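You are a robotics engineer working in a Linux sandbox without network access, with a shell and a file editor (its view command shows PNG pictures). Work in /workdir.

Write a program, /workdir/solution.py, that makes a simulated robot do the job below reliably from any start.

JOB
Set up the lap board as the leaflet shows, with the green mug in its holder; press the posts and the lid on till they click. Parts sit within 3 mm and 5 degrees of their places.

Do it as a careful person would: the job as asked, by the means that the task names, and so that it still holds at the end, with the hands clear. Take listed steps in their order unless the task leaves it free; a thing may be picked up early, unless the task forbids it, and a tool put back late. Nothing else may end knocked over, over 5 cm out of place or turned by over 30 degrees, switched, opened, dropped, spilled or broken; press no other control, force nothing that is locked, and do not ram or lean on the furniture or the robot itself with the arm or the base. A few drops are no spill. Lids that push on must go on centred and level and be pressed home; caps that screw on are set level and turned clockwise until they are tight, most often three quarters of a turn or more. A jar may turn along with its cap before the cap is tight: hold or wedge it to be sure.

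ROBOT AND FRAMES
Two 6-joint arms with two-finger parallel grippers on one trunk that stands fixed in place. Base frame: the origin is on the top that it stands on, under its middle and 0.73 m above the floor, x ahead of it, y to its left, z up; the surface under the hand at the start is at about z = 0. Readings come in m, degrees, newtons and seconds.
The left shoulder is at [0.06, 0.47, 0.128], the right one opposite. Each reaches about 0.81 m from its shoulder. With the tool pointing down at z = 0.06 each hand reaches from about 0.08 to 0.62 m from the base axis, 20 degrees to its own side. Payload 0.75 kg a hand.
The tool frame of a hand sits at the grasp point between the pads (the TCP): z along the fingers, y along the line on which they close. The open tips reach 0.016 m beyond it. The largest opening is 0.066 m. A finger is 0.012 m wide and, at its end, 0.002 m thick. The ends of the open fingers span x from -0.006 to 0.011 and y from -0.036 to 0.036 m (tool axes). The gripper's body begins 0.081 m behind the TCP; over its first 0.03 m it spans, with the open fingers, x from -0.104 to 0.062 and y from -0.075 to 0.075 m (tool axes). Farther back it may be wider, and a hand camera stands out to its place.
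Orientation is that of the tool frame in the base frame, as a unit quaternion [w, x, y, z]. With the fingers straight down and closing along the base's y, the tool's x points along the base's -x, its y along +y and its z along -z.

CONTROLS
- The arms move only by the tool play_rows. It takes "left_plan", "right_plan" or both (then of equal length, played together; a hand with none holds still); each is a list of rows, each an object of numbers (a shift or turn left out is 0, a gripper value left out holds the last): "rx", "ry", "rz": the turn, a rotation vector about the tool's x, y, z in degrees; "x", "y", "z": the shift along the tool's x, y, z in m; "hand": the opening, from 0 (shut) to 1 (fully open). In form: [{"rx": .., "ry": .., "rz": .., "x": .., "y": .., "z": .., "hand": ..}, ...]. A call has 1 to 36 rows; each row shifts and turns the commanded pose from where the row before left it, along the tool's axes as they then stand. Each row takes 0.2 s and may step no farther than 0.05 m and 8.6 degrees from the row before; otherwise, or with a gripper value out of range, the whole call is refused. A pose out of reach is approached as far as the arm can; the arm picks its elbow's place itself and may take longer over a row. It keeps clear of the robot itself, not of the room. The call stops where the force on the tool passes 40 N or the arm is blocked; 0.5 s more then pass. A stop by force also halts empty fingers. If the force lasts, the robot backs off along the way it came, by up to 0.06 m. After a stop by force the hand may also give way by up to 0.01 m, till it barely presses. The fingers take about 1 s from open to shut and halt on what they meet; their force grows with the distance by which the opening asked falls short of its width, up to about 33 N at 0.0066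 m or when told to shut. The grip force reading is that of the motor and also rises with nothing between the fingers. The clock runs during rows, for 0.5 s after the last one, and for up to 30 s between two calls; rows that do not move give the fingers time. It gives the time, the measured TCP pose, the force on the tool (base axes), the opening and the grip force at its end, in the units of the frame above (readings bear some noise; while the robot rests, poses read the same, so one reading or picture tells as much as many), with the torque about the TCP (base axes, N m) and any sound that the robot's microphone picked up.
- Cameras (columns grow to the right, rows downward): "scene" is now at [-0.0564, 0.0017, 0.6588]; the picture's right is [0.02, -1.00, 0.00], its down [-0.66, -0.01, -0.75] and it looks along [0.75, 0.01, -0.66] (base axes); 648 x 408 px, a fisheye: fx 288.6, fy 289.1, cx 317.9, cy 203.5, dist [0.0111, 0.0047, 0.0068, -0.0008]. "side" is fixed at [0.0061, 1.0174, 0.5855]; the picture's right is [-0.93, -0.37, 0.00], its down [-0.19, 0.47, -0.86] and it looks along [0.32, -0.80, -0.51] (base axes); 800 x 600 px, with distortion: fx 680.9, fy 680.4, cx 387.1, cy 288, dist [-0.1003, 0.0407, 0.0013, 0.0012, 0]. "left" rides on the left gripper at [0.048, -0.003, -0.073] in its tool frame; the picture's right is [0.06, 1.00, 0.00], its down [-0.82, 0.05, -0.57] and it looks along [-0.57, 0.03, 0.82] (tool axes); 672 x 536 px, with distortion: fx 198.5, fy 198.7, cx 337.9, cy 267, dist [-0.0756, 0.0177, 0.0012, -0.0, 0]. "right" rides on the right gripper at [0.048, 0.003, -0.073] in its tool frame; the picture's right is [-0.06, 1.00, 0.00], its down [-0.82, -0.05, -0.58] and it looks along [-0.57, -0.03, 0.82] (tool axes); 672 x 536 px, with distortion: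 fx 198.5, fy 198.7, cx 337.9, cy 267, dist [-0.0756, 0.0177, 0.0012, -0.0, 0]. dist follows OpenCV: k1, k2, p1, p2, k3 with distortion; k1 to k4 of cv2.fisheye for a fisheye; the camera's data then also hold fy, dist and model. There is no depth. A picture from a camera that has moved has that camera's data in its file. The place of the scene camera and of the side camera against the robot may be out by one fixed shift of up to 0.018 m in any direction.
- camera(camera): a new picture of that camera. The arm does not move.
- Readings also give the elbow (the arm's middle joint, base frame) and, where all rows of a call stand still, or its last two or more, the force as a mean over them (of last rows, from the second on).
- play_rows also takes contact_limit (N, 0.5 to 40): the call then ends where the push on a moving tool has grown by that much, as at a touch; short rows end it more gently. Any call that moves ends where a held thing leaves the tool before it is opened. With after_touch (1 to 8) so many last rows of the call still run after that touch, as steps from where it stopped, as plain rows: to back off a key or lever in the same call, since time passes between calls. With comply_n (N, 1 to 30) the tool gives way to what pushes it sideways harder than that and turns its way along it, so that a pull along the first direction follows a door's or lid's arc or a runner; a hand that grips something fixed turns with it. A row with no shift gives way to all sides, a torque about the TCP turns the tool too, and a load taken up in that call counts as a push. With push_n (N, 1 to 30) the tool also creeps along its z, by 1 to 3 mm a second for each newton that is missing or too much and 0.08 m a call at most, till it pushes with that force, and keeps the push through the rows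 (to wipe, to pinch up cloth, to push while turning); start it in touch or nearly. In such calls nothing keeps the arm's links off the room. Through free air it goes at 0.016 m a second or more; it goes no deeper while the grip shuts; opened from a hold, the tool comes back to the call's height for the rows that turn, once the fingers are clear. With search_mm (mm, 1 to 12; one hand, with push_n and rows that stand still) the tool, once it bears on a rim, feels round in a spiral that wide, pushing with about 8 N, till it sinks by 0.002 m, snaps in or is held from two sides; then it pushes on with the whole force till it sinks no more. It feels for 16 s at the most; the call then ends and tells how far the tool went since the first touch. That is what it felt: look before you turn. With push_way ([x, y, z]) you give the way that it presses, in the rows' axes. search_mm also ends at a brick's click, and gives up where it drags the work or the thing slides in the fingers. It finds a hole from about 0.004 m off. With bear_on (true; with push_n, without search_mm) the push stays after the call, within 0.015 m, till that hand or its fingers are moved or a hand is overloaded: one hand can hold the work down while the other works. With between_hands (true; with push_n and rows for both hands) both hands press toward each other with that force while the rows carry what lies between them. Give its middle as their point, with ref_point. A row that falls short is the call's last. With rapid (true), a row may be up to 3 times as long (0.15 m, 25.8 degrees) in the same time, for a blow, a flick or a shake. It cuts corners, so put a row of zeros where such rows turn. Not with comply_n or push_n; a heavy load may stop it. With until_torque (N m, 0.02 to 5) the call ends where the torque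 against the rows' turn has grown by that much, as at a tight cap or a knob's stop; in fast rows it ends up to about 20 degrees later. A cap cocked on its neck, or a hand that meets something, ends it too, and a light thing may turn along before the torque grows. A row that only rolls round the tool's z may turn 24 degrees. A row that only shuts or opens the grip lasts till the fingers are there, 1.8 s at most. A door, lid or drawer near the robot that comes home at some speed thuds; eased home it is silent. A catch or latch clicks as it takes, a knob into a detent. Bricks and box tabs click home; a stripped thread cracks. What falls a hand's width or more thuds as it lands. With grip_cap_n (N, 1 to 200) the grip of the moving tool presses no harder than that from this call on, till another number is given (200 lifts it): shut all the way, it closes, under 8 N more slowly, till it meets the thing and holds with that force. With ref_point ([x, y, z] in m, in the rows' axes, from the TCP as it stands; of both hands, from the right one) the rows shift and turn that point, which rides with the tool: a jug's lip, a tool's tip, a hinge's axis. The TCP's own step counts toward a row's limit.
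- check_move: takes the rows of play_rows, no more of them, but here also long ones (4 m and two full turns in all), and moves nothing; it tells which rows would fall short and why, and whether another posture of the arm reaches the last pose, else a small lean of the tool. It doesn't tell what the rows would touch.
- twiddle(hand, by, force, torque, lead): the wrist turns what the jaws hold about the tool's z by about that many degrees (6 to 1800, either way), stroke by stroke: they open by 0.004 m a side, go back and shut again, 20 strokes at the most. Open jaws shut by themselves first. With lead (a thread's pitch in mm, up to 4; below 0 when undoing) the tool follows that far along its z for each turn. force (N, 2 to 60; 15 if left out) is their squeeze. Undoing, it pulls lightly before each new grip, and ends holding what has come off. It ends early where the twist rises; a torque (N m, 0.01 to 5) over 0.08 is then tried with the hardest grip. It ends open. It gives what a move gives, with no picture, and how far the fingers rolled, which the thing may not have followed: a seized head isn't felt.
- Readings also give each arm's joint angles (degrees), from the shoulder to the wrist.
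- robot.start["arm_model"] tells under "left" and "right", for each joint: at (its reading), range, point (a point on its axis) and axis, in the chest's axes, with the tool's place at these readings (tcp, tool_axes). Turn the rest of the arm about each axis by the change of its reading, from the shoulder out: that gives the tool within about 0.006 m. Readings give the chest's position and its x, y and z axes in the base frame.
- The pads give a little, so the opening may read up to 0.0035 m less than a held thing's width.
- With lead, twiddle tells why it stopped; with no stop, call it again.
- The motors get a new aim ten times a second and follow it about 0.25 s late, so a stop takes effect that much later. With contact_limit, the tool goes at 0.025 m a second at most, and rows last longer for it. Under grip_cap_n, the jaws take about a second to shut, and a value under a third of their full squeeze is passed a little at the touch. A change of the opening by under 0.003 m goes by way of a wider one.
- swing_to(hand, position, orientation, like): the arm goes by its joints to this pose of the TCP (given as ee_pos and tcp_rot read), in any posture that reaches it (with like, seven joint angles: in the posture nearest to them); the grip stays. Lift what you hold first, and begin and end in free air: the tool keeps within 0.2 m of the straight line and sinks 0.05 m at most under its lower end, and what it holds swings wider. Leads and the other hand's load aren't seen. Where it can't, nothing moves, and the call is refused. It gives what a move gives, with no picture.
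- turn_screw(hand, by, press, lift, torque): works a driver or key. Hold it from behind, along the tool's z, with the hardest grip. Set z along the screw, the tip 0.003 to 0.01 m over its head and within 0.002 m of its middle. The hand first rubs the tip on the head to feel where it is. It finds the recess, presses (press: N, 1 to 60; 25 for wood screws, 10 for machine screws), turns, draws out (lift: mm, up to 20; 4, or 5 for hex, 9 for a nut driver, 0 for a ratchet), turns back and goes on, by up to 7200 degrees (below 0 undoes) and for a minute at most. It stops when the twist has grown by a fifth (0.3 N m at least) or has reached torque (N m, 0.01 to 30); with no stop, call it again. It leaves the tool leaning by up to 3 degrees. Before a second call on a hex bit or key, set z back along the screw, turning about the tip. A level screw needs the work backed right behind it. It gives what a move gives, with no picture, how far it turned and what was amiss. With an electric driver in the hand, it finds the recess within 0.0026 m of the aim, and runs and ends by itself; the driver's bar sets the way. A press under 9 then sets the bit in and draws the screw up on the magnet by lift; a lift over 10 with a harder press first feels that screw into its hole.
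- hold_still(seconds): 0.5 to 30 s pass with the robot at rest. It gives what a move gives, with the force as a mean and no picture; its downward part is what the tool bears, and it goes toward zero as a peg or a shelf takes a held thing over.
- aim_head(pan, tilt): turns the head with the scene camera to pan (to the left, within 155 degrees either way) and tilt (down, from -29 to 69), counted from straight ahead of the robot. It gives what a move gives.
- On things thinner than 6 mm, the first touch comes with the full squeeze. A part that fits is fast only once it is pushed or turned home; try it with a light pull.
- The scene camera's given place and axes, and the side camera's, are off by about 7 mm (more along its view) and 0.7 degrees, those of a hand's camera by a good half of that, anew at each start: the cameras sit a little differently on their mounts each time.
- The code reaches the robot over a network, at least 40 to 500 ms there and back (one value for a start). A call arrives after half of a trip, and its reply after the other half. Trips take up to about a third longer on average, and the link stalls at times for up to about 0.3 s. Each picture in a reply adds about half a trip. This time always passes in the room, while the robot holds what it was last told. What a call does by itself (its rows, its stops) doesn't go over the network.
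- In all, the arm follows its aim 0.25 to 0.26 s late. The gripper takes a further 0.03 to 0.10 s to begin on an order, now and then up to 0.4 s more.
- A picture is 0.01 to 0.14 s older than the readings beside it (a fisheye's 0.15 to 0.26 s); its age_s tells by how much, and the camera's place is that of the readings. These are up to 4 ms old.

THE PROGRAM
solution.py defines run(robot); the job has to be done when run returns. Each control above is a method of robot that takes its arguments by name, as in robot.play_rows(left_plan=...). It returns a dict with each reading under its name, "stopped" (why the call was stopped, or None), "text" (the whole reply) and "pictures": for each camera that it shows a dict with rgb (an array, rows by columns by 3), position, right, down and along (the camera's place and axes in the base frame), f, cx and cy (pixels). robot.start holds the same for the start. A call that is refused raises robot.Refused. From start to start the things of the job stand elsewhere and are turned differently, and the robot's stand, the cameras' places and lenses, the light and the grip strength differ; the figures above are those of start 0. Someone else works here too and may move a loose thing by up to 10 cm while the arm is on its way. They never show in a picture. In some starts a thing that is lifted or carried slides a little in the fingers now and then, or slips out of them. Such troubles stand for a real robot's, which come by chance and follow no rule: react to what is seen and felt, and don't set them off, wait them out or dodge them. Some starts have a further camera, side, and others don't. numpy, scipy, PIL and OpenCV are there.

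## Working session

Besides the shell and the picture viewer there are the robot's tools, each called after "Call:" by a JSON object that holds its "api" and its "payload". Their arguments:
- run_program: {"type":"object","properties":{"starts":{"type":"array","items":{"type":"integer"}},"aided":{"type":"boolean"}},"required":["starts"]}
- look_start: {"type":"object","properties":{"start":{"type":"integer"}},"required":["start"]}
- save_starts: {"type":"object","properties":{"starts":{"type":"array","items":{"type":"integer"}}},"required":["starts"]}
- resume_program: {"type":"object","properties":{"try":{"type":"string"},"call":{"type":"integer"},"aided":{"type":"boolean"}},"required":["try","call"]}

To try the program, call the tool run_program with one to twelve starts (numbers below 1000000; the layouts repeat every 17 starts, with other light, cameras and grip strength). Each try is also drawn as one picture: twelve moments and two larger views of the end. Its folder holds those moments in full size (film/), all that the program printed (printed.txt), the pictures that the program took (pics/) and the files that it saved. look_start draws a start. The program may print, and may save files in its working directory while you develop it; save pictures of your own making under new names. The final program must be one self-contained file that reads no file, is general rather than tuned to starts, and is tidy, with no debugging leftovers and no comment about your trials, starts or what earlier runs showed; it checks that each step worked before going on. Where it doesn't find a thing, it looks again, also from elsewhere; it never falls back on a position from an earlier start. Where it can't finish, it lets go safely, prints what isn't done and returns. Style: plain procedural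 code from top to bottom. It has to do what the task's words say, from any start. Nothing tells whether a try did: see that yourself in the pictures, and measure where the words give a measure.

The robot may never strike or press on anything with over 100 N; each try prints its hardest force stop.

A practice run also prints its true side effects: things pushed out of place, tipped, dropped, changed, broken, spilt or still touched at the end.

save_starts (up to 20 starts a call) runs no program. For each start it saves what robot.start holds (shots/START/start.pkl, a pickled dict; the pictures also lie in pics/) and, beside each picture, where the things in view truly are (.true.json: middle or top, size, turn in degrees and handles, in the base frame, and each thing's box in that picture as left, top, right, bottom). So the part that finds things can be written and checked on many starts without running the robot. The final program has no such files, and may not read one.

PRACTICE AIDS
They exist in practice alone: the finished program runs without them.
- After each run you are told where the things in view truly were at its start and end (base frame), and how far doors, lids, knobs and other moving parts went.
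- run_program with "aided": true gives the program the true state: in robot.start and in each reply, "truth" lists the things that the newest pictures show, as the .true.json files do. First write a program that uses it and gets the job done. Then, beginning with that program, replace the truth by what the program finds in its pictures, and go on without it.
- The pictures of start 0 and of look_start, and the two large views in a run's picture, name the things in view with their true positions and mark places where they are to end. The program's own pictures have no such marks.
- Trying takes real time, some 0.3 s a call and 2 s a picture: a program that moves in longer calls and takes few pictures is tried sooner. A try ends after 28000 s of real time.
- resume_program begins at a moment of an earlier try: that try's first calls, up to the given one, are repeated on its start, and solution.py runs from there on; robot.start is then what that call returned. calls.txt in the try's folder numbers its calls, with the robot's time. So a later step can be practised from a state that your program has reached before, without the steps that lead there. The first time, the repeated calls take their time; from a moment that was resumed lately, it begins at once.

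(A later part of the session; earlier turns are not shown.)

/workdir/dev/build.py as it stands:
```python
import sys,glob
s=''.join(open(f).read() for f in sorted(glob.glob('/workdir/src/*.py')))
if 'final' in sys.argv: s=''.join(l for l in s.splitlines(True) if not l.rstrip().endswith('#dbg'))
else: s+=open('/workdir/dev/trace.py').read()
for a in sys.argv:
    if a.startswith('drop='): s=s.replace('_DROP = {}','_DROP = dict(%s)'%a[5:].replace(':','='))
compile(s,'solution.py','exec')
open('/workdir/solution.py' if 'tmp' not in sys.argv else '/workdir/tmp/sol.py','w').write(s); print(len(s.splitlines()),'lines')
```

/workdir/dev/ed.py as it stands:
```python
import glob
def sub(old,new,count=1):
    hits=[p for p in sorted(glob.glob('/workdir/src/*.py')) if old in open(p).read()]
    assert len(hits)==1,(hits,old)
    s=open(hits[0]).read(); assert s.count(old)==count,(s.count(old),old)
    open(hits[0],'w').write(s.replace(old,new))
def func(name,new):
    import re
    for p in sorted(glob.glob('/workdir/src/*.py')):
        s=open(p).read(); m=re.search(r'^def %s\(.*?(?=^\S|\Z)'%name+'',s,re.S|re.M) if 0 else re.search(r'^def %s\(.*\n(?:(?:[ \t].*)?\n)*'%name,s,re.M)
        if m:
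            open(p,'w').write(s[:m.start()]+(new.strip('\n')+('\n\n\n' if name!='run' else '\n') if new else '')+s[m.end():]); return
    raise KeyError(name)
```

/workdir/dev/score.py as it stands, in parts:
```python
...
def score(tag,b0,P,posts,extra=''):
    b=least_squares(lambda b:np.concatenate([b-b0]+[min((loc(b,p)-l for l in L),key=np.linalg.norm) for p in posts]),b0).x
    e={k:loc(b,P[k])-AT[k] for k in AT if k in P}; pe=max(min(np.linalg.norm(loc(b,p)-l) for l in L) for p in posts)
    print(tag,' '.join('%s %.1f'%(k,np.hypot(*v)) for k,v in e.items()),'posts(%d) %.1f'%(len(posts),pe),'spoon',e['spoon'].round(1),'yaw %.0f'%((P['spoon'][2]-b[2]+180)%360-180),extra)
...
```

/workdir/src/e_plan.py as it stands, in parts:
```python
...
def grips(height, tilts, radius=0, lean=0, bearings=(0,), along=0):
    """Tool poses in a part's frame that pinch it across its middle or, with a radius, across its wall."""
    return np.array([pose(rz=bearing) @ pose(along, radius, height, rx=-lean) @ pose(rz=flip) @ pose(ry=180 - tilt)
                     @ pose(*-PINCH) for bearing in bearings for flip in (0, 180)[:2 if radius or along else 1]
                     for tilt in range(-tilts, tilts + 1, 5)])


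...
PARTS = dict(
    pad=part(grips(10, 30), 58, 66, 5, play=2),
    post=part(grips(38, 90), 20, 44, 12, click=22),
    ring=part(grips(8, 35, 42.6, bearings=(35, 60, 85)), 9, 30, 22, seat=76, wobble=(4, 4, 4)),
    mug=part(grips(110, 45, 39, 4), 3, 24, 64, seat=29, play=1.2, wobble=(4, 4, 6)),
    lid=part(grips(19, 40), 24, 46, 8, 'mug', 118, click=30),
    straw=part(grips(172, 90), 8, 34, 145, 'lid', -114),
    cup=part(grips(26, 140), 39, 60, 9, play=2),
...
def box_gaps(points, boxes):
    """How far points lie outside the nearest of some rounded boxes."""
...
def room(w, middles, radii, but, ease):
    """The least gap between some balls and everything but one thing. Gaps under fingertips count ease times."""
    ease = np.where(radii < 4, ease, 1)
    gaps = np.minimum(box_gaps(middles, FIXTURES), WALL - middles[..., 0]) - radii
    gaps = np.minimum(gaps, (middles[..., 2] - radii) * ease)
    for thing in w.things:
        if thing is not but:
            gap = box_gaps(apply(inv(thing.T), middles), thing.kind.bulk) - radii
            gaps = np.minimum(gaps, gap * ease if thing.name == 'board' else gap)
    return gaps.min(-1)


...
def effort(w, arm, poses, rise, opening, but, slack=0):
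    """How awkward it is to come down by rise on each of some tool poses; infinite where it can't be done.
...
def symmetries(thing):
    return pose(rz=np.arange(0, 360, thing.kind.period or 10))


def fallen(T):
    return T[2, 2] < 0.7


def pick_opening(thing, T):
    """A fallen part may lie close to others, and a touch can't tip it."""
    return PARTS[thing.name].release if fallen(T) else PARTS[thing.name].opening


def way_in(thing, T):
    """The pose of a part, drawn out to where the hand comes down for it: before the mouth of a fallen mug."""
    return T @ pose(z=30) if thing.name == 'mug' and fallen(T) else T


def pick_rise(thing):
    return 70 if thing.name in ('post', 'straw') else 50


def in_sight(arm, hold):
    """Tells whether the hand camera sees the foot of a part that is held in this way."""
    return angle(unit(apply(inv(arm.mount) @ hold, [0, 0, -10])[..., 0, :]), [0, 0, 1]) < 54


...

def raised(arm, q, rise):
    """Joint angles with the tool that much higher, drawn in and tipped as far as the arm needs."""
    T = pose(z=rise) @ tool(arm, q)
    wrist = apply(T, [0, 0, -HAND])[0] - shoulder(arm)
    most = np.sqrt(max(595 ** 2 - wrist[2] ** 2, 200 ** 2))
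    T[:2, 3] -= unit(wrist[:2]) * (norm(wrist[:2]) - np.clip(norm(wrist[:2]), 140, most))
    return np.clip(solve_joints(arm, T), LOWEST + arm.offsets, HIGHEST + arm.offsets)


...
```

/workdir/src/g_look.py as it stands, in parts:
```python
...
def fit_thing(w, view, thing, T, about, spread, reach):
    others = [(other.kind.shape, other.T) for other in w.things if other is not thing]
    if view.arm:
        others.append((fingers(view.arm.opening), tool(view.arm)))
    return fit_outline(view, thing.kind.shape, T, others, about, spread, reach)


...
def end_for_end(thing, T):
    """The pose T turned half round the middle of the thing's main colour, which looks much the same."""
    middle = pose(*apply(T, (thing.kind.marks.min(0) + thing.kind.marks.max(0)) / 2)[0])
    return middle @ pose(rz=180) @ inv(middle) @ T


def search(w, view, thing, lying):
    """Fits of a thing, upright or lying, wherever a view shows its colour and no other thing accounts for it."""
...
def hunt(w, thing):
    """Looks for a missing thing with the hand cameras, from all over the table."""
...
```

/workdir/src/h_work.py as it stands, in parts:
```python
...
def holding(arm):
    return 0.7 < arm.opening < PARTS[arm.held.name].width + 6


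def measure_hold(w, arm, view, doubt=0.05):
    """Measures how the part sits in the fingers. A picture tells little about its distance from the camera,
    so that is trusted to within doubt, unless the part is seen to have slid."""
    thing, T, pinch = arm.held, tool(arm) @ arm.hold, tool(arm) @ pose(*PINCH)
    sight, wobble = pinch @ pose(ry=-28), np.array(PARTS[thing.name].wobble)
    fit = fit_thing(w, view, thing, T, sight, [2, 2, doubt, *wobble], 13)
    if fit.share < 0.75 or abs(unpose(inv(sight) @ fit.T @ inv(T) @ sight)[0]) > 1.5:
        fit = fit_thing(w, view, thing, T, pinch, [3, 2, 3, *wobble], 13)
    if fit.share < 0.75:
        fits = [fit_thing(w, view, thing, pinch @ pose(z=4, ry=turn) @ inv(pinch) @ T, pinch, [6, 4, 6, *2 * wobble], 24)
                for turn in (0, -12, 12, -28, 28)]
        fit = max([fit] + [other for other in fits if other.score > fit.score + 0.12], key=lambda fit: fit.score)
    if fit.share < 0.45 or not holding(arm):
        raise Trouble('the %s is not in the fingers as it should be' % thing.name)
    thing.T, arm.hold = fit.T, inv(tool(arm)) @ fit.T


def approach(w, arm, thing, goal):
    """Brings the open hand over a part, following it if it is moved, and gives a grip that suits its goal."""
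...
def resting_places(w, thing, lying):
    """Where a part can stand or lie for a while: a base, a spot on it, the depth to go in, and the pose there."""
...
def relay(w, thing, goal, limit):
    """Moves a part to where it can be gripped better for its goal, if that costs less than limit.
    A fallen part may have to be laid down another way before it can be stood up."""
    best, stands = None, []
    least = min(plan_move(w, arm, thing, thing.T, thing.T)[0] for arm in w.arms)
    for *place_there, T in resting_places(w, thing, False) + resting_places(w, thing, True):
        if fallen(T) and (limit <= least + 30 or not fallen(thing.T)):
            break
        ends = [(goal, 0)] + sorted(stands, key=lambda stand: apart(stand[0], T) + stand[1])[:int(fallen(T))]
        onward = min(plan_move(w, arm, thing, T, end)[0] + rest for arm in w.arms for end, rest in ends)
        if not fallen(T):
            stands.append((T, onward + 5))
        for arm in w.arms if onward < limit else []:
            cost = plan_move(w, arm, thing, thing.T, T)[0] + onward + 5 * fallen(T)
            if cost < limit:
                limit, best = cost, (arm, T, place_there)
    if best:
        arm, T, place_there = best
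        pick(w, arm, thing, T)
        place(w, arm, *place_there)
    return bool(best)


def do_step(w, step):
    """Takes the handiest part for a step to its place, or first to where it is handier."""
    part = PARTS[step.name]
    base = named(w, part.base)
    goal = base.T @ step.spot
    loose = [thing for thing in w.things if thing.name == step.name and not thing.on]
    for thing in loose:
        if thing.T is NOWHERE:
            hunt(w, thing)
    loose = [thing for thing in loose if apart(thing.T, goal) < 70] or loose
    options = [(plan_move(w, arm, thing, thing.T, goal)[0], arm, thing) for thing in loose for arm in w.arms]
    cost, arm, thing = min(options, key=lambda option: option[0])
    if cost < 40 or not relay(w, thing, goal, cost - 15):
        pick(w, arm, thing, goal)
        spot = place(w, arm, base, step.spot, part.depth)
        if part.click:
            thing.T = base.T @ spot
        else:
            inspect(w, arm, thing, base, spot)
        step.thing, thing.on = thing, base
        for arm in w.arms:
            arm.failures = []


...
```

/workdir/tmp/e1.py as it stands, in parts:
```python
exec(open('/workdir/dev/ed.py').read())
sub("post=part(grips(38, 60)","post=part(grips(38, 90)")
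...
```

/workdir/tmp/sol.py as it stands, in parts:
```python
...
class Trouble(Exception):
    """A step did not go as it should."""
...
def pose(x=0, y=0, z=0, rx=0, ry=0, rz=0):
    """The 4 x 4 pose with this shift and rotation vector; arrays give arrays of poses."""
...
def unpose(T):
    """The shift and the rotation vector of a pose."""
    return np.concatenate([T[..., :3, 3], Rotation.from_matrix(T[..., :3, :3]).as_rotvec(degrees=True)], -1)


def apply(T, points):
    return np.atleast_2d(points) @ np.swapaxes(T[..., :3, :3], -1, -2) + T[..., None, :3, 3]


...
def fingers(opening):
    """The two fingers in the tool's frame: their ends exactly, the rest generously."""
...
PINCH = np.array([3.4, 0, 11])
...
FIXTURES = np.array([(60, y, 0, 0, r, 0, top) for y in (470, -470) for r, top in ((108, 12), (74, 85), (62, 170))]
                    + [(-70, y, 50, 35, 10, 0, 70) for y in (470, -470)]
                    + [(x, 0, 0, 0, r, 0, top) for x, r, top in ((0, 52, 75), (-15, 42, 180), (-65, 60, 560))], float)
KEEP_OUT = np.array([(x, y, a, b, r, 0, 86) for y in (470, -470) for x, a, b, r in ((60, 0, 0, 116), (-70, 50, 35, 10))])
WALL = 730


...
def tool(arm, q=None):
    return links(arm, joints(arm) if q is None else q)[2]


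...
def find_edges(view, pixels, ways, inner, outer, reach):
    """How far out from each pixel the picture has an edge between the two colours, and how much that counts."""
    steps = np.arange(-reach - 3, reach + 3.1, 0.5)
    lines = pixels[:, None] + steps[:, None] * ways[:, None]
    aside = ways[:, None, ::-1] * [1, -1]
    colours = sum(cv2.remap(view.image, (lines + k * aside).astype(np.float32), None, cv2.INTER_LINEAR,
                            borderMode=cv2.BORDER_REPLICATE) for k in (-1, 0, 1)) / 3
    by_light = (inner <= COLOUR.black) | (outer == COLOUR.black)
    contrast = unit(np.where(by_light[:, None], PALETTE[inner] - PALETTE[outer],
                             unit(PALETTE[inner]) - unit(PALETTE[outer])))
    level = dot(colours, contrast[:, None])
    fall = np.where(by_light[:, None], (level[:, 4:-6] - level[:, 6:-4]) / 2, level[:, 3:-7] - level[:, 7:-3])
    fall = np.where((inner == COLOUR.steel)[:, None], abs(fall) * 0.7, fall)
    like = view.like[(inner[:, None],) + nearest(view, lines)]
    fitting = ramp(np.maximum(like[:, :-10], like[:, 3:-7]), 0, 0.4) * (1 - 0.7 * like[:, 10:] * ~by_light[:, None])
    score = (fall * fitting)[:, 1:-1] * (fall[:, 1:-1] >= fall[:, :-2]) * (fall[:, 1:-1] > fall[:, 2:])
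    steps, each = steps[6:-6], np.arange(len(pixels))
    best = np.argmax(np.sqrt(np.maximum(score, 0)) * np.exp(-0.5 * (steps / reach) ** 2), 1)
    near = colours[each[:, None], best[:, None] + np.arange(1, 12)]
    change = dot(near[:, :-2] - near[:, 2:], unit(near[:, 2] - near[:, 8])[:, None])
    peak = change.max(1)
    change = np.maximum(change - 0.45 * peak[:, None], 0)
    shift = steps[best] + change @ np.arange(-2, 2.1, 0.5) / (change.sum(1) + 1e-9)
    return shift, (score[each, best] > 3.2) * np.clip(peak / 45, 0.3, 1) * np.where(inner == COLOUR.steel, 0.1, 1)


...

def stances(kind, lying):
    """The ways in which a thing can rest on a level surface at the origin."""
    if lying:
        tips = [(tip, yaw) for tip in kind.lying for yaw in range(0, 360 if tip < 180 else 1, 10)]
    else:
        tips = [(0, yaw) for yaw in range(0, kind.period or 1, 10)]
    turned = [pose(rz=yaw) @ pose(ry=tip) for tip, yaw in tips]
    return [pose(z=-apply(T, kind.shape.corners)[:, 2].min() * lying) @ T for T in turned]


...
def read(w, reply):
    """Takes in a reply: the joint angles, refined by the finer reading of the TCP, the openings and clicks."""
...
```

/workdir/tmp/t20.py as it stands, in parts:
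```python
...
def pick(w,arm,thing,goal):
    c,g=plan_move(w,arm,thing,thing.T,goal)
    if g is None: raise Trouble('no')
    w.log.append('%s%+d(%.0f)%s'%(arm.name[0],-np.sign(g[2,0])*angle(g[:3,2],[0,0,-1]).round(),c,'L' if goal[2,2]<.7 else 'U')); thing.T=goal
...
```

```bash
cd /workdir && export OMP_NUM_THREADS=1 OPENBLAS_NUM_THREADS=1 && python - <<'EOF'
exec(open('/workdir/dev/ed.py').read())
func('measure_hold','''
def measure_hold(w, arm, view, doubt=0.05):
    """Measures how the part sits in the fingers. A picture tells little about its distance from the camera,
    so that is trusted to within doubt, unless the part is seen to have slid."""
    thing, T, pinch = arm.held, tool(arm) @ arm.hold, tool(arm) @ pose(*PINCH)
    sight, wobble = pinch @ pose(ry=-28), np.array(PARTS[thing.name].wobble)
    fit = fit_thing(w, view, thing, T, sight, [2, 2, doubt, *wobble], 13)
    slid = fit_thing(w, view, thing, T, pinch, [3, 2, 3, *wobble], 13)
    if slid.share > fit.share + 0.075 or abs(unpose(inv(sight) @ fit.T @ inv(T) @ sight)[0]) > 1.5:
        fit = slid
    if fit.share < 0.75:
        turned = [fit_thing(w, view, thing, pinch @ pose(z=4, ry=turn) @ inv(pinch) @ T, pinch,
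                            [6, 4, 6, *2 * wobble], 24) for turn in (0, -12, 12, -28, 28)]
        fit = max([fit] + [other for other in turned if other.score > fit.score + 0.12], key=score)
    if fit.share < 0.45 or not holding(arm):
        raise Trouble('the %s is not in the fingers as it should be' % thing.name)
    thing.T, arm.hold = fit.T, inv(tool(arm)) @ fit.T
''')
sub("key=lambda fit: fit.score)","key=score)",2)
sub('''def stances(kind''','''def score(fit):
    return fit.score


def stances(kind''')
sub("    score = (fall * fitting)","    merit = (fall * fitting)")
sub("np.maximum(score, 0)","np.maximum(merit, 0)")
sub("(score[each, best] > 3.2)","(merit[each, best] > 3.2)")
sub("post=part(grips(38, 90)","post=part(grips(38, 130)")
sub("straw=part(grips(172, 90)","straw=part(grips(172, 110)")
func('plan_move','''
def pick_effort(w, arm, thing, T, held):
    """How awkward some grips are on a part at the pose T.
    When a fallen part can't be had otherwise, the fingers may wedge in beside it."""
    slack = 4 * np.clip(len(arm.failures) - 1, 0, 2) * (T is thing.T and fallen(T))
    return np.max([effort(w, arm, each @ held, pick_rise(thing), pick_opening(thing, T), thing, slack)
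                   for each in np.unique([T, way_in(thing, T)], axis=0)], 0)


def least_effort(w, thing, T):
    held = symmetries(thing)[:, None] @ PARTS[thing.name].grips
    return min(pick_effort(w, arm, thing, T, held).min() for arm in w.arms)


def plan_move(w, arm, thing, start, goal):
    """The cost of moving a part with this arm, and the tool's pose on the part for it."""
    part = PARTS[thing.name]
    held = symmetries(thing)[:, None] @ part.grips
    placing = effort(w, arm, goal @ held, part.depth + 20, part.release, thing).min(0)
    held, placing = held[:, placing < np.inf], placing[placing < np.inf]
    if not len(placing):
        return np.inf, None
    aslant = abs(start @ held)[..., 2, 1] - abs(held[..., 2, 1]) > 0.15
    lever = norm(apply(held, PINCH)[..., 0, :2], axis=-1)
    skewed = (abs(inv(held)[..., 1, 3]) > 20) & (abs(held[..., 2, 0]) > 0.53)
    cost = (pick_effort(w, arm, thing, start, held) + placing + 50 * aslant + 40 * skewed
            + 8 * ~in_sight(arm, inv(held)) + (lever / 35) ** 4 + (held[..., 2, 0] > 0.05))
    return cost.min(), held[np.unravel_index(cost.argmin(), cost.shape)] if cost.min() < np.inf else None
''')
sub('''    best, stands = None, []
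    least = min(plan_move(w, arm, thing, thing.T, thing.T)[0] for arm in w.arms)
    for *place_there, T in resting_places(w, thing, False) + resting_places(w, thing, True):
        if fallen(T) and (limit <= least + 30 or not fallen(thing.T)):
            break
''','''    best, stands, least = None, [], least_effort(w, thing, thing.T)
    for *place_there, T in resting_places(w, thing, False) + resting_places(w, thing, True):
        if limit <= least or fallen(T) and (limit < least + 80 or not fallen(thing.T)):
            break
''')
sub('''            hunt(w, thing)
    loose =''','''            hunt(w, thing)
        if thing.name == 'straw' and fallen(thing.T):
            thing.T = min(thing.T.copy(), end_for_end(thing, thing.T), key=lambda T: least_effort(w, thing, T))
    loose =''')
sub('''    gaps = np.minimum(box_gaps(middles, FIXTURES), WALL - middles[..., 0]) - radii
''','''    gaps = box_gaps(middles, np.vstack([FIXTURES, BEYOND])) - radii
''')
sub('''WALL = 730
''','''
# The wall behind the table, and the room that things on the tables to either side may take.
BEYOND = np.array([(1240, 0, 500, 2000, 10, 0, 2000)] + [(0, y, 2000, 500, 10, 0, 100) for y in (1220, -1220)])
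''')
EOF
(timeout 560 python tmp/t20.py post,straw,cup 0 1 2 3 4 5 6 7 8 > tmp/o1.txt 2>&1 & timeout 560 python tmp/t20.py post,straw,cup 9 10 11 12 13 14 15 16 > tmp/o2.txt 2>&1; wait); cat tmp/o1.txt tmp/o2.txt | wc -l; cat tmp/o1.txt tmp/o2.txt | grep -vE "yaw -?[0-9]+ [lr][-+][0-9]+\(.{1,2}\)U [0-9]s"
```

```text
67
0 post [192. 396.] r 151 rel yaw -101 FAIL 2s
0 post [197. 214.] r 291 rel yaw 68 l-125(10)L l+55(11)U 82s
0 post [398. 306.] r 376 rel yaw -116 l-110(6)L l+80(27)U 78s
1 post [193. 323.] r 198 rel yaw -128 l-105(7)L l+65(12)U 50s
2 post [409. 195.] r 444 rel yaw 132 FAIL 2s
2 cup [149. 354.] r 146 rel yaw -126 FAIL 1s
3 post [201. 347.] r 187 rel yaw 72 FAIL 1s
3 post [229. 384.] r 189 rel yaw -161 l-100(4)L l+55(11)U 72s
5 post [434. 197.] r 463 rel yaw -34 l+115(16)L l+70(22)U 54s
5 cup [210. 400.] r 166 rel yaw -89 l-25(41)U 72s
6 post [64. 44.] r 426 rel yaw -136 l+45(100)U 64s
9 post [279. 459.] r 220 rel yaw -44 l+105(69)L l+50(10)U 60s
12 post [490. 327.] r 453 rel yaw 109 l+120(15)L l+75(26)U 46s
12 post [258. 503.] r 201 rel yaw -128 l+75(71)U 43s
13 post [116.  -6.] r 467 rel yaw 138 r+115(13)L r+55(10)U 69s
13 cup [ 89. 143.] r 328 rel yaw -20 l-50(66)U 66s
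14 post [191. 245.] r 260 rel yaw 9 l+65(76)U 52s
14 post [504. 210.] r 515 rel yaw -55 l+100(3)L l+55(11)U 62s
15 post [390. 334.] r 357 rel yaw -88 l-110(7)L l+50(10)U 61s
15 post [626. 225.] r 617 rel yaw 40 FAIL 1s
15 cup [499. 263.] r 486 rel yaw -35 l+100(2)L l+60(23)U 56s
```

```bash
cd /workdir && export OMP_NUM_THREADS=1 OPENBLAS_NUM_THREADS=1 && python - <<'EOF'
exec(open('/workdir/dev/ed.py').read())
sub('''            thing.T = min(thing.T.copy(), end_for_end(thing, thing.T), key=lambda T: least_effort(w, thing, T))
''','''            ends = thing.T.copy(), end_for_end(thing, thing.T)
            costs = [min(least_cost(w, thing, T, goal), least_effort(w, thing, T) + 100) for T in ends]
            thing.T = ends[int(costs[1] + 20 < costs[0])]
''')
sub('''def raised(arm''','''def least_cost(w, thing, start, goal):
    return min(plan_move(w, arm, thing, start, goal)[0] for arm in w.arms)


def raised(arm''')
sub("min(plan_move(w, arm, thing, T, end)[0] + rest for arm in w.arms for end, rest in ends)","min(least_cost(w, thing, T, end) + rest for end, rest in ends)")
EOF
python dev/build.py drop=post:0.3,mug:0.5,straw:1,cup:1,tilt:22
```

```text
1539 lines
```

Call:
{"api": "run_program", "payload": {"starts": [35,40,43,44,45], "aided": true}}

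```text
start 35: the program ran to its end; ended at 843 s after 561 calls; force stops 0; side effects: none; picture: runs/014_start35/film.png
truly, at the start (base frame, m): lap board middle [0.289, -0.006, 0.014], turned -85.0 degrees; holder ring middle [0.341, 0.441, 0.008], turned 51.0 degrees; grip pad middle [0.293, -0.282, 0.006], turned -92.0 degrees; trial mug middle [0.416, -0.438, 0.063], turned -29.0 degrees; long straw middle [0.288, -0.465, 0.1], turned -112.0 degrees; scoop bowl middle [0.34, 0.262, 0.023], turned -93.0 degrees; pill cup middle [0.508, 0.265, 0.019], turned 146.0 degrees; thick-handled spoon middle [0.525, -0.285, 0.013], turned -170.0 degrees; holder post middle [0.185, 0.32, 0.04], turned 89.0 degrees; holder post middle [0.088, 0.242, 0.04], turned -92.0 degrees; holder post middle [0.128, 0.363, 0.04], turned -15.0 degrees; mug lid middle [0.055, -0.277, 0.016], turned 1.0 degrees; leaflet middle [0.559, -0.021, 0.133], turned -88.0 degrees; straw block middle [0.288, -0.465, 0.023], turned -112.0 degrees
truly, at the end (base frame, m): lap board middle [0.289, -0.006, 0.014], turned -85.0 degrees; holder ring middle [0.304, -0.093, 0.084], turned 35.0 degrees; grip pad middle [0.31, -0.101, 0.024], turned -76.0 degrees; trial mug middle [0.311, -0.103, 0.092], turned 36.0 degrees; long straw middle [0.312, -0.102, 0.128], turned -86.0 degrees; scoop bowl middle [0.313, 0.096, 0.041], turned -87.0 degrees; pill cup middle [0.357, 0.004, 0.037], turned -13.0 degrees; thick-handled spoon middle [0.212, 0.048, 0.031], turned -85.0 degrees; holder post middle [0.277, -0.056, 0.058], turned 158.0 degrees; holder post middle [0.286, -0.155, 0.058], turned -177.0 degrees; holder post middle [0.366, -0.097, 0.058], turned 140.0 degrees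; mug lid middle [0.311, -0.103, 0.163], turned -34.0 degrees; straw block middle [0.288, -0.465, 0.023], turned -112.0 degrees
Trouble: the post is not in the fingers as it should be
Trouble: the straw is not in the fingers as it should be
Trouble: the cup is not in the fingers as it should be
Trouble: the spoon does not sit well
The lap board is set up.

start 40: the program ran to its end; ended at 813 s after 545 calls; force stops 0; side effects: none; picture: runs/014_start40/film.png
truly, at the start (base frame, m): lap board middle [0.341, 0.006, 0.014], turned -96.0 degrees; holder ring middle [0.115, 0.319, 0.008], turned 115.0 degrees; grip pad middle [0.337, -0.487, 0.006], turned -7.0 degrees; trial mug middle [0.404, -0.381, 0.063], turned 61.0 degrees; long straw middle [0.249, -0.436, 0.1], turned -93.0 degrees; scoop bowl middle [0.365, 0.301, 0.023], turned -120.0 degrees; pill cup middle [0.555, 0.267, 0.019], turned -39.0 degrees; thick-handled spoon middle [0.307, -0.229, 0.013], turned -3.0 degrees; holder post middle [0.361, 0.456, 0.04], turned 127.0 degrees; holder post middle [0.077, 0.045, 0.04], turned 21.0 degrees; holder post middle [0.51, 0.331, 0.04], turned 73.0 degrees; mug lid middle [0.276, -0.345, 0.016], turned -6.0 degrees; leaflet middle [0.596, -0.037, 0.133], turned -88.0 degrees; straw block middle [0.249, -0.436, 0.023], turned -93.0 degrees
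truly, at the end (base frame, m): lap board middle [0.341, 0.006, 0.014], turned -96.0 degrees; holder ring middle [0.353, -0.094, 0.084], turned -96.0 degrees; grip pad middle [0.341, -0.093, 0.024], turned 40.0 degrees; trial mug middle [0.342, -0.094, 0.092], turned 76.0 degrees; long straw middle [0.237, -0.439, 0.049], turned 2.0 degrees; scoop bowl middle [0.365, 0.301, 0.023], turned -120.0 degrees; pill cup middle [0.555, 0.267, 0.019], turned -39.0 degrees; thick-handled spoon middle [0.307, -0.229, 0.013], turned -3.0 degrees; holder post middle [0.319, -0.04, 0.058], turned -72.0 degrees; holder post middle [0.399, -0.099, 0.058], turned -35.0 degrees; holder post middle [0.308, -0.138, 0.058], turned 27.0 degrees; mug lid middle [0.342, -0.094, 0.163], turned -35.0 degrees; straw block middle [0.249, -0.436, 0.023], turned -93.0 degrees
Trouble: the pad does not sit well
Trouble: the post is not in the fingers as it should be
Trouble: the lid is not in the fingers as it should be
Trouble: the straw is not in the fingers as it should be
Trouble: the straw is not where it was
Trouble: the straw is not where it was
Trouble: the right arm cannot get at the straw
Trouble: the straw is not where it was
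Trouble: the straw is not where it was
Trouble: the straw is not where it was
Trouble: the straw is not where it was
Trouble: the straw is not where it was
Trouble: the straw is not where it was
Trouble: the right arm cannot get at the straw
Not done: straw, cup, bowl, spoon

start 43: the program ran to its end; ended at 995 s after 515 calls; force stops 0; side effects: none; picture: runs/014_start43/film.png
truly, at the start (base frame, m): lap board middle [0.36, 0.082, 0.014], turned -88.0 degrees; holder ring middle [0.381, 0.563, 0.008], turned 76.0 degrees; grip pad middle [0.324, -0.266, 0.006], turned -34.0 degrees; trial mug middle [0.197, -0.354, 0.063], turned 119.0 degrees; long straw middle [0.333, -0.382, 0.1], turned -104.0 degrees; scoop bowl middle [0.255, 0.359, 0.023], turned -89.0 degrees; pill cup middle [0.444, 0.353, 0.019], turned -99.0 degrees; thick-handled spoon middle [0.482, -0.256, 0.013], turned 143.0 degrees; holder post middle [0.277, 0.476, 0.04], turned 98.0 degrees; holder post middle [0.125, 0.128, 0.04], turned 136.0 degrees; holder post middle [0.161, 0.298, 0.04], turned -144.0 degrees; mug lid middle [0.092, -0.186, 0.016], turned -68.0 degrees; leaflet middle [0.612, 0.067, 0.133], turned -92.0 degrees; straw block middle [0.333, -0.382, 0.023], turned -104.0 degrees
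truly, at the end (base frame, m): lap board middle [0.36, 0.082, 0.014], turned -88.0 degrees; holder ring middle [0.369, -0.007, 0.084], turned 32.0 degrees; grip pad middle [0.375, -0.016, 0.024], turned -22.0 degrees; trial mug middle [0.376, -0.015, 0.092], turned -159.0 degrees; long straw middle [0.376, -0.016, 0.128], turned -128.0 degrees; scoop bowl middle [0.391, 0.183, 0.041], turned -47.0 degrees; pill cup middle [0.43, 0.087, 0.037], turned -32.0 degrees; thick-handled spoon middle [0.287, 0.138, 0.031], turned -88.0 degrees; holder post middle [0.349, -0.066, 0.058], turned -50.0 degrees; holder post middle [0.432, -0.013, 0.058], turned 77.0 degrees; holder post middle [0.345, 0.033, 0.058], turned -72.0 degrees; mug lid middle [0.376, -0.015, 0.163], turned -96.0 degrees; straw block middle [0.333, -0.383, 0.023], turned -104.0 degrees; cutlery grip middle [0.35, -0.726, 0.054], turned -99.0 degrees
Trouble: the straw is not in the fingers as it should be
Trouble: the cup is not in the fingers as it should be
The lap board is set up.

start 44: the program ran to its end; ended at 834 s after 471 calls; force stops 0; side effects: none; picture: runs/014_start44/film.png
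truly, at the start (base frame, m): lap board middle [0.262, -0.005, 0.014], turned 165.0 degrees; holder ring middle [0.412, 0.464, 0.008], turned 123.0 degrees; grip pad middle [0.196, -0.489, 0.006], turned 146.0 degrees; trial mug middle [0.353, -0.352, 0.063], turned -83.0 degrees; long straw middle [0.464, -0.353, 0.1], turned -55.0 degrees; scoop bowl middle [0.295, 0.292, 0.023], turned -98.0 degrees; pill cup middle [0.427, 0.281, 0.019], turned -31.0 degrees; thick-handled spoon middle [0.289, -0.236, 0.013], turned -4.0 degrees; holder post middle [0.273, 0.488, 0.04], turned 168.0 degrees; holder post middle [0.093, 0.188, 0.04], turned -125.0 degrees; holder post middle [0.054, 0.247, 0.04], turned -95.0 degrees; mug lid middle [0.086, -0.297, 0.016], turned -23.0 degrees; leaflet middle [0.593, -0.015, 0.133], turned -86.0 degrees; straw block middle [0.464, -0.353, 0.023], turned -55.0 degrees
truly, at the end (base frame, m): lap board middle [0.262, -0.005, 0.014], turned 165.0 degrees; holder ring middle [0.161, -0.002, 0.084], turned 165.0 degrees; grip pad middle [0.162, 0.009, 0.024], turned -148.0 degrees; trial mug middle [0.165, 0.008, 0.092], turned -18.0 degrees; long straw middle [0.464, -0.344, 0.049], turned -55.0 degrees; scoop bowl middle [0.295, 0.292, 0.023], turned -98.0 degrees; pill cup middle [0.427, 0.281, 0.019], turned -31.0 degrees; thick-handled spoon middle [0.289, -0.236, 0.013], turned -4.0 degrees; holder post middle [0.124, 0.049, 0.058], turned 124.0 degrees; holder post middle [0.149, -0.046, 0.058], turned -150.0 degrees; holder post middle [0.219, 0.024, 0.058], turned 0.0 degrees; mug lid middle [0.165, 0.008, 0.163], turned -50.0 degrees; straw block middle [0.463, -0.353, 0.023], turned -55.0 degrees
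Trouble: the straw is not in the fingers as it should be
Trouble: the right arm cannot get at the straw
Trouble: the right arm cannot get at the straw
Trouble: the right arm cannot get at the straw
Trouble: the straw is not where it was
Trouble: the straw is not where it was
Trouble: the straw is not where it was
Trouble: the straw is not where it was
Trouble: the straw is not where it was
Trouble: the straw is not where it was
Trouble: the straw is not where it was
Not done: straw, cup, bowl, spoon

start 45: the program ran to its end; ended at 921 s after 624 calls; force stops 0; side effects: none; picture: runs/014_start45/film.png
truly, at the start (base frame, m): lap board middle [0.329, 0.061, 0.014], turned -92.0 degrees; holder ring middle [0.42, 0.53, 0.008], turned 53.0 degrees; grip pad middle [0.123, -0.35, 0.006], turned -45.0 degrees; trial mug middle [0.472, -0.29, 0.063], turned 40.0 degrees; long straw middle [0.353, -0.38, 0.1], turned -70.0 degrees; scoop bowl middle [0.064, 0.163, 0.023], turned 17.0 degrees; pill cup middle [0.356, 0.298, 0.019], turned -139.0 degrees; thick-handled spoon middle [0.135, -0.181, 0.013], turned 108.0 degrees; holder post middle [0.436, 0.332, 0.04], turned -108.0 degrees; holder post middle [0.145, 0.281, 0.04], turned 59.0 degrees; holder post middle [0.34, 0.413, 0.04], turned -118.0 degrees; mug lid middle [0.347, -0.273, 0.016], turned 15.0 degrees; leaflet middle [0.581, 0.107, 0.133], turned -88.0 degrees; straw block middle [0.353, -0.38, 0.023], turned -70.0 degrees
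truly, at the end (base frame, m): lap board middle [0.328, 0.061, 0.014], turned -92.0 degrees; holder ring middle [0.332, -0.028, 0.084], turned 28.0 degrees; grip pad middle [0.338, -0.037, 0.024], turned -97.0 degrees; trial mug middle [0.337, -0.038, 0.092], turned 90.0 degrees; long straw middle [0.336, -0.038, 0.128], turned 2.0 degrees; scoop bowl middle [0.366, 0.16, 0.041], turned 95.0 degrees; pill cup middle [0.398, 0.061, 0.037], turned -93.0 degrees; thick-handled spoon middle [0.259, 0.123, 0.031], turned -92.0 degrees; holder post middle [0.307, -0.086, 0.058], turned -159.0 degrees; holder post middle [0.31, 0.013, 0.058], turned 88.0 degrees; holder post middle [0.394, -0.039, 0.058], turned -149.0 degrees; mug lid middle [0.337, -0.038, 0.163], turned 41.0 degrees; straw block middle [0.353, -0.381, 0.023], turned -70.0 degrees; cutlery grip middle [0.35, -0.726, 0.054], turned -99.0 degrees
Trouble: the post is not in the fingers as it should be
Trouble: the straw is not in the fingers as it should be
Trouble: the straw is not where it was
Trouble: the right hand does not get to its place
Trouble: the right hand does not get to its place
Trouble: the right hand does not get to its place
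Trouble: the cup is not in the fingers as it should be
The lap board is set up.
```

```bash
cd /workdir && export OMP_NUM_THREADS=1; cat > dev/bt.py <<'EOF'
"""The lines before each trouble: python dev/bt.py RUN regex N [first]"""
import sys,re
L=[l.rstrip()[:170] for l in open(f'/workdir/runs/{sys.argv[1]}/log.txt') if not re.search(r'PARK|fit leaflet',l)]
last=-9;k=0
for i,l in enumerate(L):
    if 'TROUBLE' in l and re.search(sys.argv[2],l):
        if i>last+1:
            print('-----'); print('\n'.join(L[max(i-int(sys.argv[3]),last+1):i+1])); k+=1
            if len(sys.argv)>4 and k>=int(sys.argv[4]): break
        last=i
EOF
python dev/score.py 014_start{35,40,43,44,45} | cut -c1-140; python dev/bt.py 014_start35 'sit well' 26; python dev/bt.py 014_start40 'sit well' 22;  python dev/bt.py 014_start40 'lid is' 22
```

```text
014_start35 pad 1.6 mug 1.3 straw 2.4 bowl 1.6 cup 2.2 spoon 1.1 lid 1.3 posts(3) 0.6 spoon [-0.9  0.5] yaw -0  straw tilt 179 z +0
014_start40 pad 1.1 mug 1.6 straw 362.1 bowl 200.4 cup 303.0 spoon 304.5 lid 1.6 posts(3) 0.4 spoon [297.6  64.4] yaw 93  straw tilt 90 z -7
014_start43 pad 0.8 mug 0.7 straw 0.9 bowl 0.4 cup 0.5 spoon 2.0 lid 0.7 posts(3) 0.4 spoon [1.4 1.4] yaw -0  straw tilt 180 z +0
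014_start44 pad 2.1 mug 1.3 straw 463.2 bowl 360.7 cup 397.8 spoon 289.3 lid 1.3 posts(3) 0.4 spoon [-26.2 288.1] yaw -169  straw tilt 90 z 
014_start45 pad 1.1 mug 0.7 straw 1.2 bowl 0.2 cup 0.2 spoon 1.1 lid 0.7 posts(3) 0.2 spoon [0.2 1.1] yaw -0  straw tilt 179 z +0
-----
[510 773]     move r 2 at [210.8  25.1  42.8] miss [-0.5 -1.   1. ] [ 0.04 -0.23  0.15 -0.13  0.14  0.08] F [0.  0.2 1.6] open 7.6
[511 774]     move r 2 at [210.6  25.2  40.9] miss [-0.7 -0.9 -0.6] [ 0.04 -0.02  0.08 -0.05  0.19 -0.05] F [-1.2 -2.  -0.4] open 7.6
[512 775]     move r 2 at [211.1  25.7  40.2] miss [-0.1 -0.4 -1.1] [-0.    0.1   0.02 -0.    0.03 -0.14] F [ 0.5 -0.6 -1.4] open 7.6
[512 775]    settle 3 miss [-0.3 -0.5 -1.3] [-0.2 -0.1  0. ] bias [-0.07  0.26  0.01  0.13  0.24 -0.48]
[512 775] SEAT right
[513 777]     move r 3 at [211.6  25.8  31.6] miss [ 0.2 -0.4  2.4] [ 0.05 -0.51  0.47 -0.16 -0.53  0.27] F [-1.3 -2.4  4. ] open 7.6
[514 778]     press 3 2 miss [ 0.4 -0.3  2.8] [ 0.3 -0.3 -0.3] F [-0.7 -2.3  4.9] open 7.6 clicked False
[515 779]     press 0 1 miss [-0.1  0.8  0.3] [ 0.1 -0.1 -0.1] F [ 0.1  0.6 -1.1] open 7.6 clicked False
[515 779] CENTRE right board
[517 780] LOOK right v517
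[517 780]   fit spoon share 0.67 n 24 moved [-0.3  0.  -0.   0.   0.2 -0.1] ERR [-1.  -3.2  2. ] yaw -0.2 tilt 0.6/1 z [0.017, 0.045]
[517 780]   fit spoon share 0.66 n 23 moved [-0.2  0.3 -0.9  0.   0.5  0.1] ERR [-1.2 -3.6  2.6] yaw -0.3 tilt 0.4/1 z [0.017, 0.045]
[517 780]   fit spoon share 0.69 n 23 moved [-0.2  0.5 -5.5  0.2  0.7  0.2] ERR [-1.4 -3.9  3. ] yaw -0.5 tilt 0.6/1 z [0.017, 0.045]
[517 780]   fit spoon share 0.67 n 23 moved [-1.1  0.3 -4.7  0.  12.5  0.1] ERR [-1.2 -3.6  2.5] yaw -0.3 tilt 0.5/1 z [0.017, 0.045]
[517 780]   fit spoon share 0.70 n 23 moved [  0.7   0.5  -5.4   0.2 -11.3   0.2] ERR [-1.4 -3.9  3. ] yaw -0.5 tilt 0.6/1 z [0.017, 0.045]
[517 780]   fit spoon share 0.44 n 21 moved [ 0.5 -0.8 -0.9  0.3 -5.9  1.4] ERR [ 0.4 -5.6  8.9] yaw -1.5 tilt 34.3/1 z [0.017, 0.045]
[517 780]   fit spoon share 0.03 n 17 moved [ 0.5  0.9  0.4  0.  -0.6  0. ] ERR [ -1.7  -3.5 -10.8] yaw -0.3 tilt 27.0/1 z [0.017, 0.045]
[517 780]   fit board share 0.79 n 63 moved [ 0.1  0.1  0.2  0.  -0.2  0. ] ERR [-1.6 -3.2  1.3] yaw 0.1 tilt 0.2/0 z [0.0, 0.028]
[517 780] RELEASE right
[518 782]    fingers (36,) -> 35.7 0.1
[519 784]     move r 6 at [210.3  27.8  71. ] miss [-0.7  0.6 -1. ] [ 0.03  0.11  0.08  0.32 -0.25 -0.08] F [ 0.2  0.1 -1.8] open 35.7
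[519 784] INSPECT right spoon board
[521 785] LOOK right v521
[521 785]   fit board share 0.83 n 163 moved [-0.3 -0.3 -0.   0.  -0.2  0.1] ERR [-1.8 -3.5  1.3] yaw 0.2 tilt 0.2/0 z [0.0, 0.028]
[521 785]   fit spoon share 0.86 n 37 moved [-2.9  0.6  0.1  0.   0.2 -0.7] ERR [-1.1 -1.1 -1. ] yaw -0.5 tilt 0.2/0 z [0.018, 0.043]
[521 785]    misfit spoon [3.  0.1 0.7]
[521 785] TROUBLE inspect the spoon does not sit well
-----
[73 123]   fit pad share 0.98 n 164 moved [-0.   0.   0.5  0.1 -0.8 -0. ] ERR [ 9.2  2.4 -0.7] yaw 0.0 tilt 0.9/1 z [0.03, 0.043]
[73 123]   fit board share 0.93 n 271 moved [ 0.5  0.  -0.1  0.1 -0.1 -0.1] ERR [9.6 2.  1. ] yaw -0.5 tilt 0.2/0 z [0.0, 0.028]
[74 125]     move r 2 at [350.5 -90.   38.5] miss [-0.7  0.9  0.7] [ 0.05 -0.09  0.02  0.23 -0.06 -0.28] F [-0.2 -0.5  0.6] open 56.0
[75 126]     move r 2 at [350.8 -90.6  38.3] miss [-0.4  0.2 -0.2] [-0.01  0.03 -0.    0.17  0.   -0.15] F [-0.1  0.  -0.8] open 56.0
[75 126]    settle 2 miss [-0.5  0.3  0.9] [0.1 0.  0.1] bias [-0.04  0.02 -0.15  0.15  0.16 -0.12]
[75 126] SEAT right
[76 127]     move r 3 at [350.8 -91.2  28.8] miss [-0.4 -0.2  0.4] [ 0.02 -0.18  0.22  0.01 -0.15  0.01] F [0.1 0.4 5.1] open 56.0
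[77 128]     press 3 2 miss [-1.1 -1.1  0.2] [-0.1  0.1  0. ] F [-1.5 -1.4  2.3] open 56.0 clicked False
[78 129]     press 0 1 miss [ 0.1 -0.  -0.1] [-0. -0. -0.] F [-0.2  0.1  0.3] open 56.0 clicked False
[78 129] CENTRE right board
[80 130] LOOK right v080
[80 130]   fit pad share 0.96 n 91 moved [ 0.6  0.   0.   0.1 -1.2 -0.1] ERR [ 9.3  1.8 -0.7] yaw 0.0 tilt 1.0/0 z [0.018, 0.029]
[80 130]   fit pad share 0.96 n 89 moved [ 0.4  0.   0.5  0.1 -1.4 -0. ] ERR [ 9.4  1.9 -0.9] yaw 0.0 tilt 1.3/0 z [0.018, 0.029]
[80 130]   fit board share 1.00 n 233 moved [-0.4  0.2 -0.1 -0.  -0.1  0. ] ERR [9.1 2.2 0.9] yaw -0.5 tilt 0.1/0 z [0.0, 0.028]
[80 130] RELEASE right
[81 131]    fingers (68,) -> 65.7 0.1
[82 133]     move r 7 at [347.4 -90.5  64.8] miss [ 0.6 -1.  -4. ] [ 0.02  0.43  0.07 -0.37 -0.1   0.05] F [ 0.7  0.4 -1.1] open 66.0
[82 133] INSPECT right pad board
[84 134] LOOK right v084
[84 134]   fit board share 1.00 n 303 moved [ 0.1 -0.1 -0.2 -0.  -0.2  0.1] ERR [9.1 2.1 0.8] yaw -0.4 tilt 0.2/0 z [0.0, 0.028]
[84 134]   fit pad share 0.94 n 126 moved [-3.2 -0.2  0.8 -0.6 -0.2 -0.1] ERR [8.  0.  0.3] yaw 0.0 tilt 0.7/0 z [0.018, 0.029]
[84 134]    misfit pad [3.2 0.8 0.7]
[84 134] TROUBLE inspect the pad does not sit well
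-----
[326 455]     move r 9 at [ 287.6 -343.6   69.6] miss [ 2.4 -0.6  0.6] [-0.55  0.41 -0.55  0.25  0.35 -0.55] F [0.2 0.  0.2] open 46.1
[328 456] LOOK right v328
[328 456]   fit block share 1.00 n 128 moved [ 0.8 -0.8  2.6  0.   0.1  0.2] ERR [9.  0.8 2.1] yaw 0.2 tilt 0.1/0 z [0.0, 0.045]
[328 456]   fit straw share 0.00 n 0 moved [ 0. -0.  0.  0.  0. -0.] ERR [ 5.9 -0.8  0. ] yaw 0.0 tilt 0.0/0 z [0.005, 0.195]
[328 456]   fit spoon share 0.82 n 43 moved [ 0.5  3.5  0.5 -0.  -0.1  0.7] ERR [10.5  2.8 -0.4] yaw 0.8 tilt 0.1/0 z [0.0, 0.025]
[328 456]   fit lid share 1.00 n 139 moved [ 0.3 -1.3  0.6 -0.2 -0.1  0.3] ERR [9.4 0.7 0.1] yaw 0.0 tilt 0.2/0 z [0.0, 0.031]
[329 458]     move r 3 at [ 287.1 -344.7   42.4] miss [ 1.7 -0.4 -0.6] [-0.17  0.52 -0.43 -0.14  0.24 -0.09] F [0.9 0.7 1.4] open 46.1
[329 458]    settle 0 miss [ 1.7 -0.4 -0.6] [-0.3  0.2 -0. ] bias [-0.09  0.46 -0.32 -0.02  0.21 -0.01]
[330 459]     move r 3 at [ 285.5 -345.2   19.1] miss [ 0.  -0.9  0.1] [-0.05 -0.09  0.09 -0.22 -0.02  0.41] F [ 0.8 -0.8  1.3] open 46.1
[332 460] LOOK right v332
[332 460]   fit lid share 0.98 n 112 moved [-0.2 -0.2  0.4 -0.2 -0.  -0.1] ERR [ 9.3  0.5 -0.1] yaw 0.0 tilt 0.2/0 z [0.0, 0.031]
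[332 460]    settle 0 miss [ 0.1 -0.6 -1. ] [-0.2 -0.1 -0.3] bias [-0.1   0.43 -0.29 -0.1   0.21  0.14]
[333 461]    fingers (0,) -> 24.7 20.7
[334 463]     move r 8 at [ 285.  -343.8   69. ] miss [0.2 0.5 1.1] [ 0.07 -0.18 -0.07 -0.    0.05 -0.12] F [-0.6 -0.4 -1.2] open 0.1
[336 464] LOOK right v336
[336 464]   fit lid share 0.08 n 95 moved [ 2.2  0.7 -0.  -0.   0.8 -0. ] ERR [ 7.1  0.1 49.7] yaw 0.0 tilt 0.6/0 z [0.0, 0.031]
[336 464]   fit lid share 0.11 n 89 moved [ 2.   0.2  0.8 -0.  -0.5 -0.1] ERR [ 7.4 -0.2 49.9] yaw 0.0 tilt 0.8/0 z [0.0, 0.031]
[336 464]   fit lid share 1.00 n 117 moved [-0.1  0.4 46.9  1.1  0.7 -0.1] ERR [ 9.   1.3 -0.2] yaw 0.0 tilt 1.0/0 z [0.0, 0.031]
[336 464]   fit lid share 1.00 n 116 moved [-0.9  0.4 47.   1.1 12.6  0.1] ERR [ 9.   1.3 -0.3] yaw 0.0 tilt 1.0/0 z [0.0, 0.031]
[336 464]   fit lid share 1.00 n 116 moved [  0.7   0.4  47.    1.1 -11.2  -0.1] ERR [ 9.   1.3 -0.2] yaw 0.0 tilt 1.1/0 z [0.0, 0.031]
[336 464]   fit lid share 1.00 n 118 moved [-1.9  0.4 47.5  1.1 28.5  0.3] ERR [ 8.9  1.3 -0.3] yaw 0.0 tilt 1.0/0 z [0.0, 0.031]
[336 464]   fit lid share 1.00 n 116 moved [  1.7   0.4  47.3   1.1 -27.   -0.3] ERR [ 9.   1.3 -0.2] yaw 0.0 tilt 1.2/0 z [0.0, 0.031]
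[336 464] TROUBLE pick the lid is not in the fingers as it should be
```

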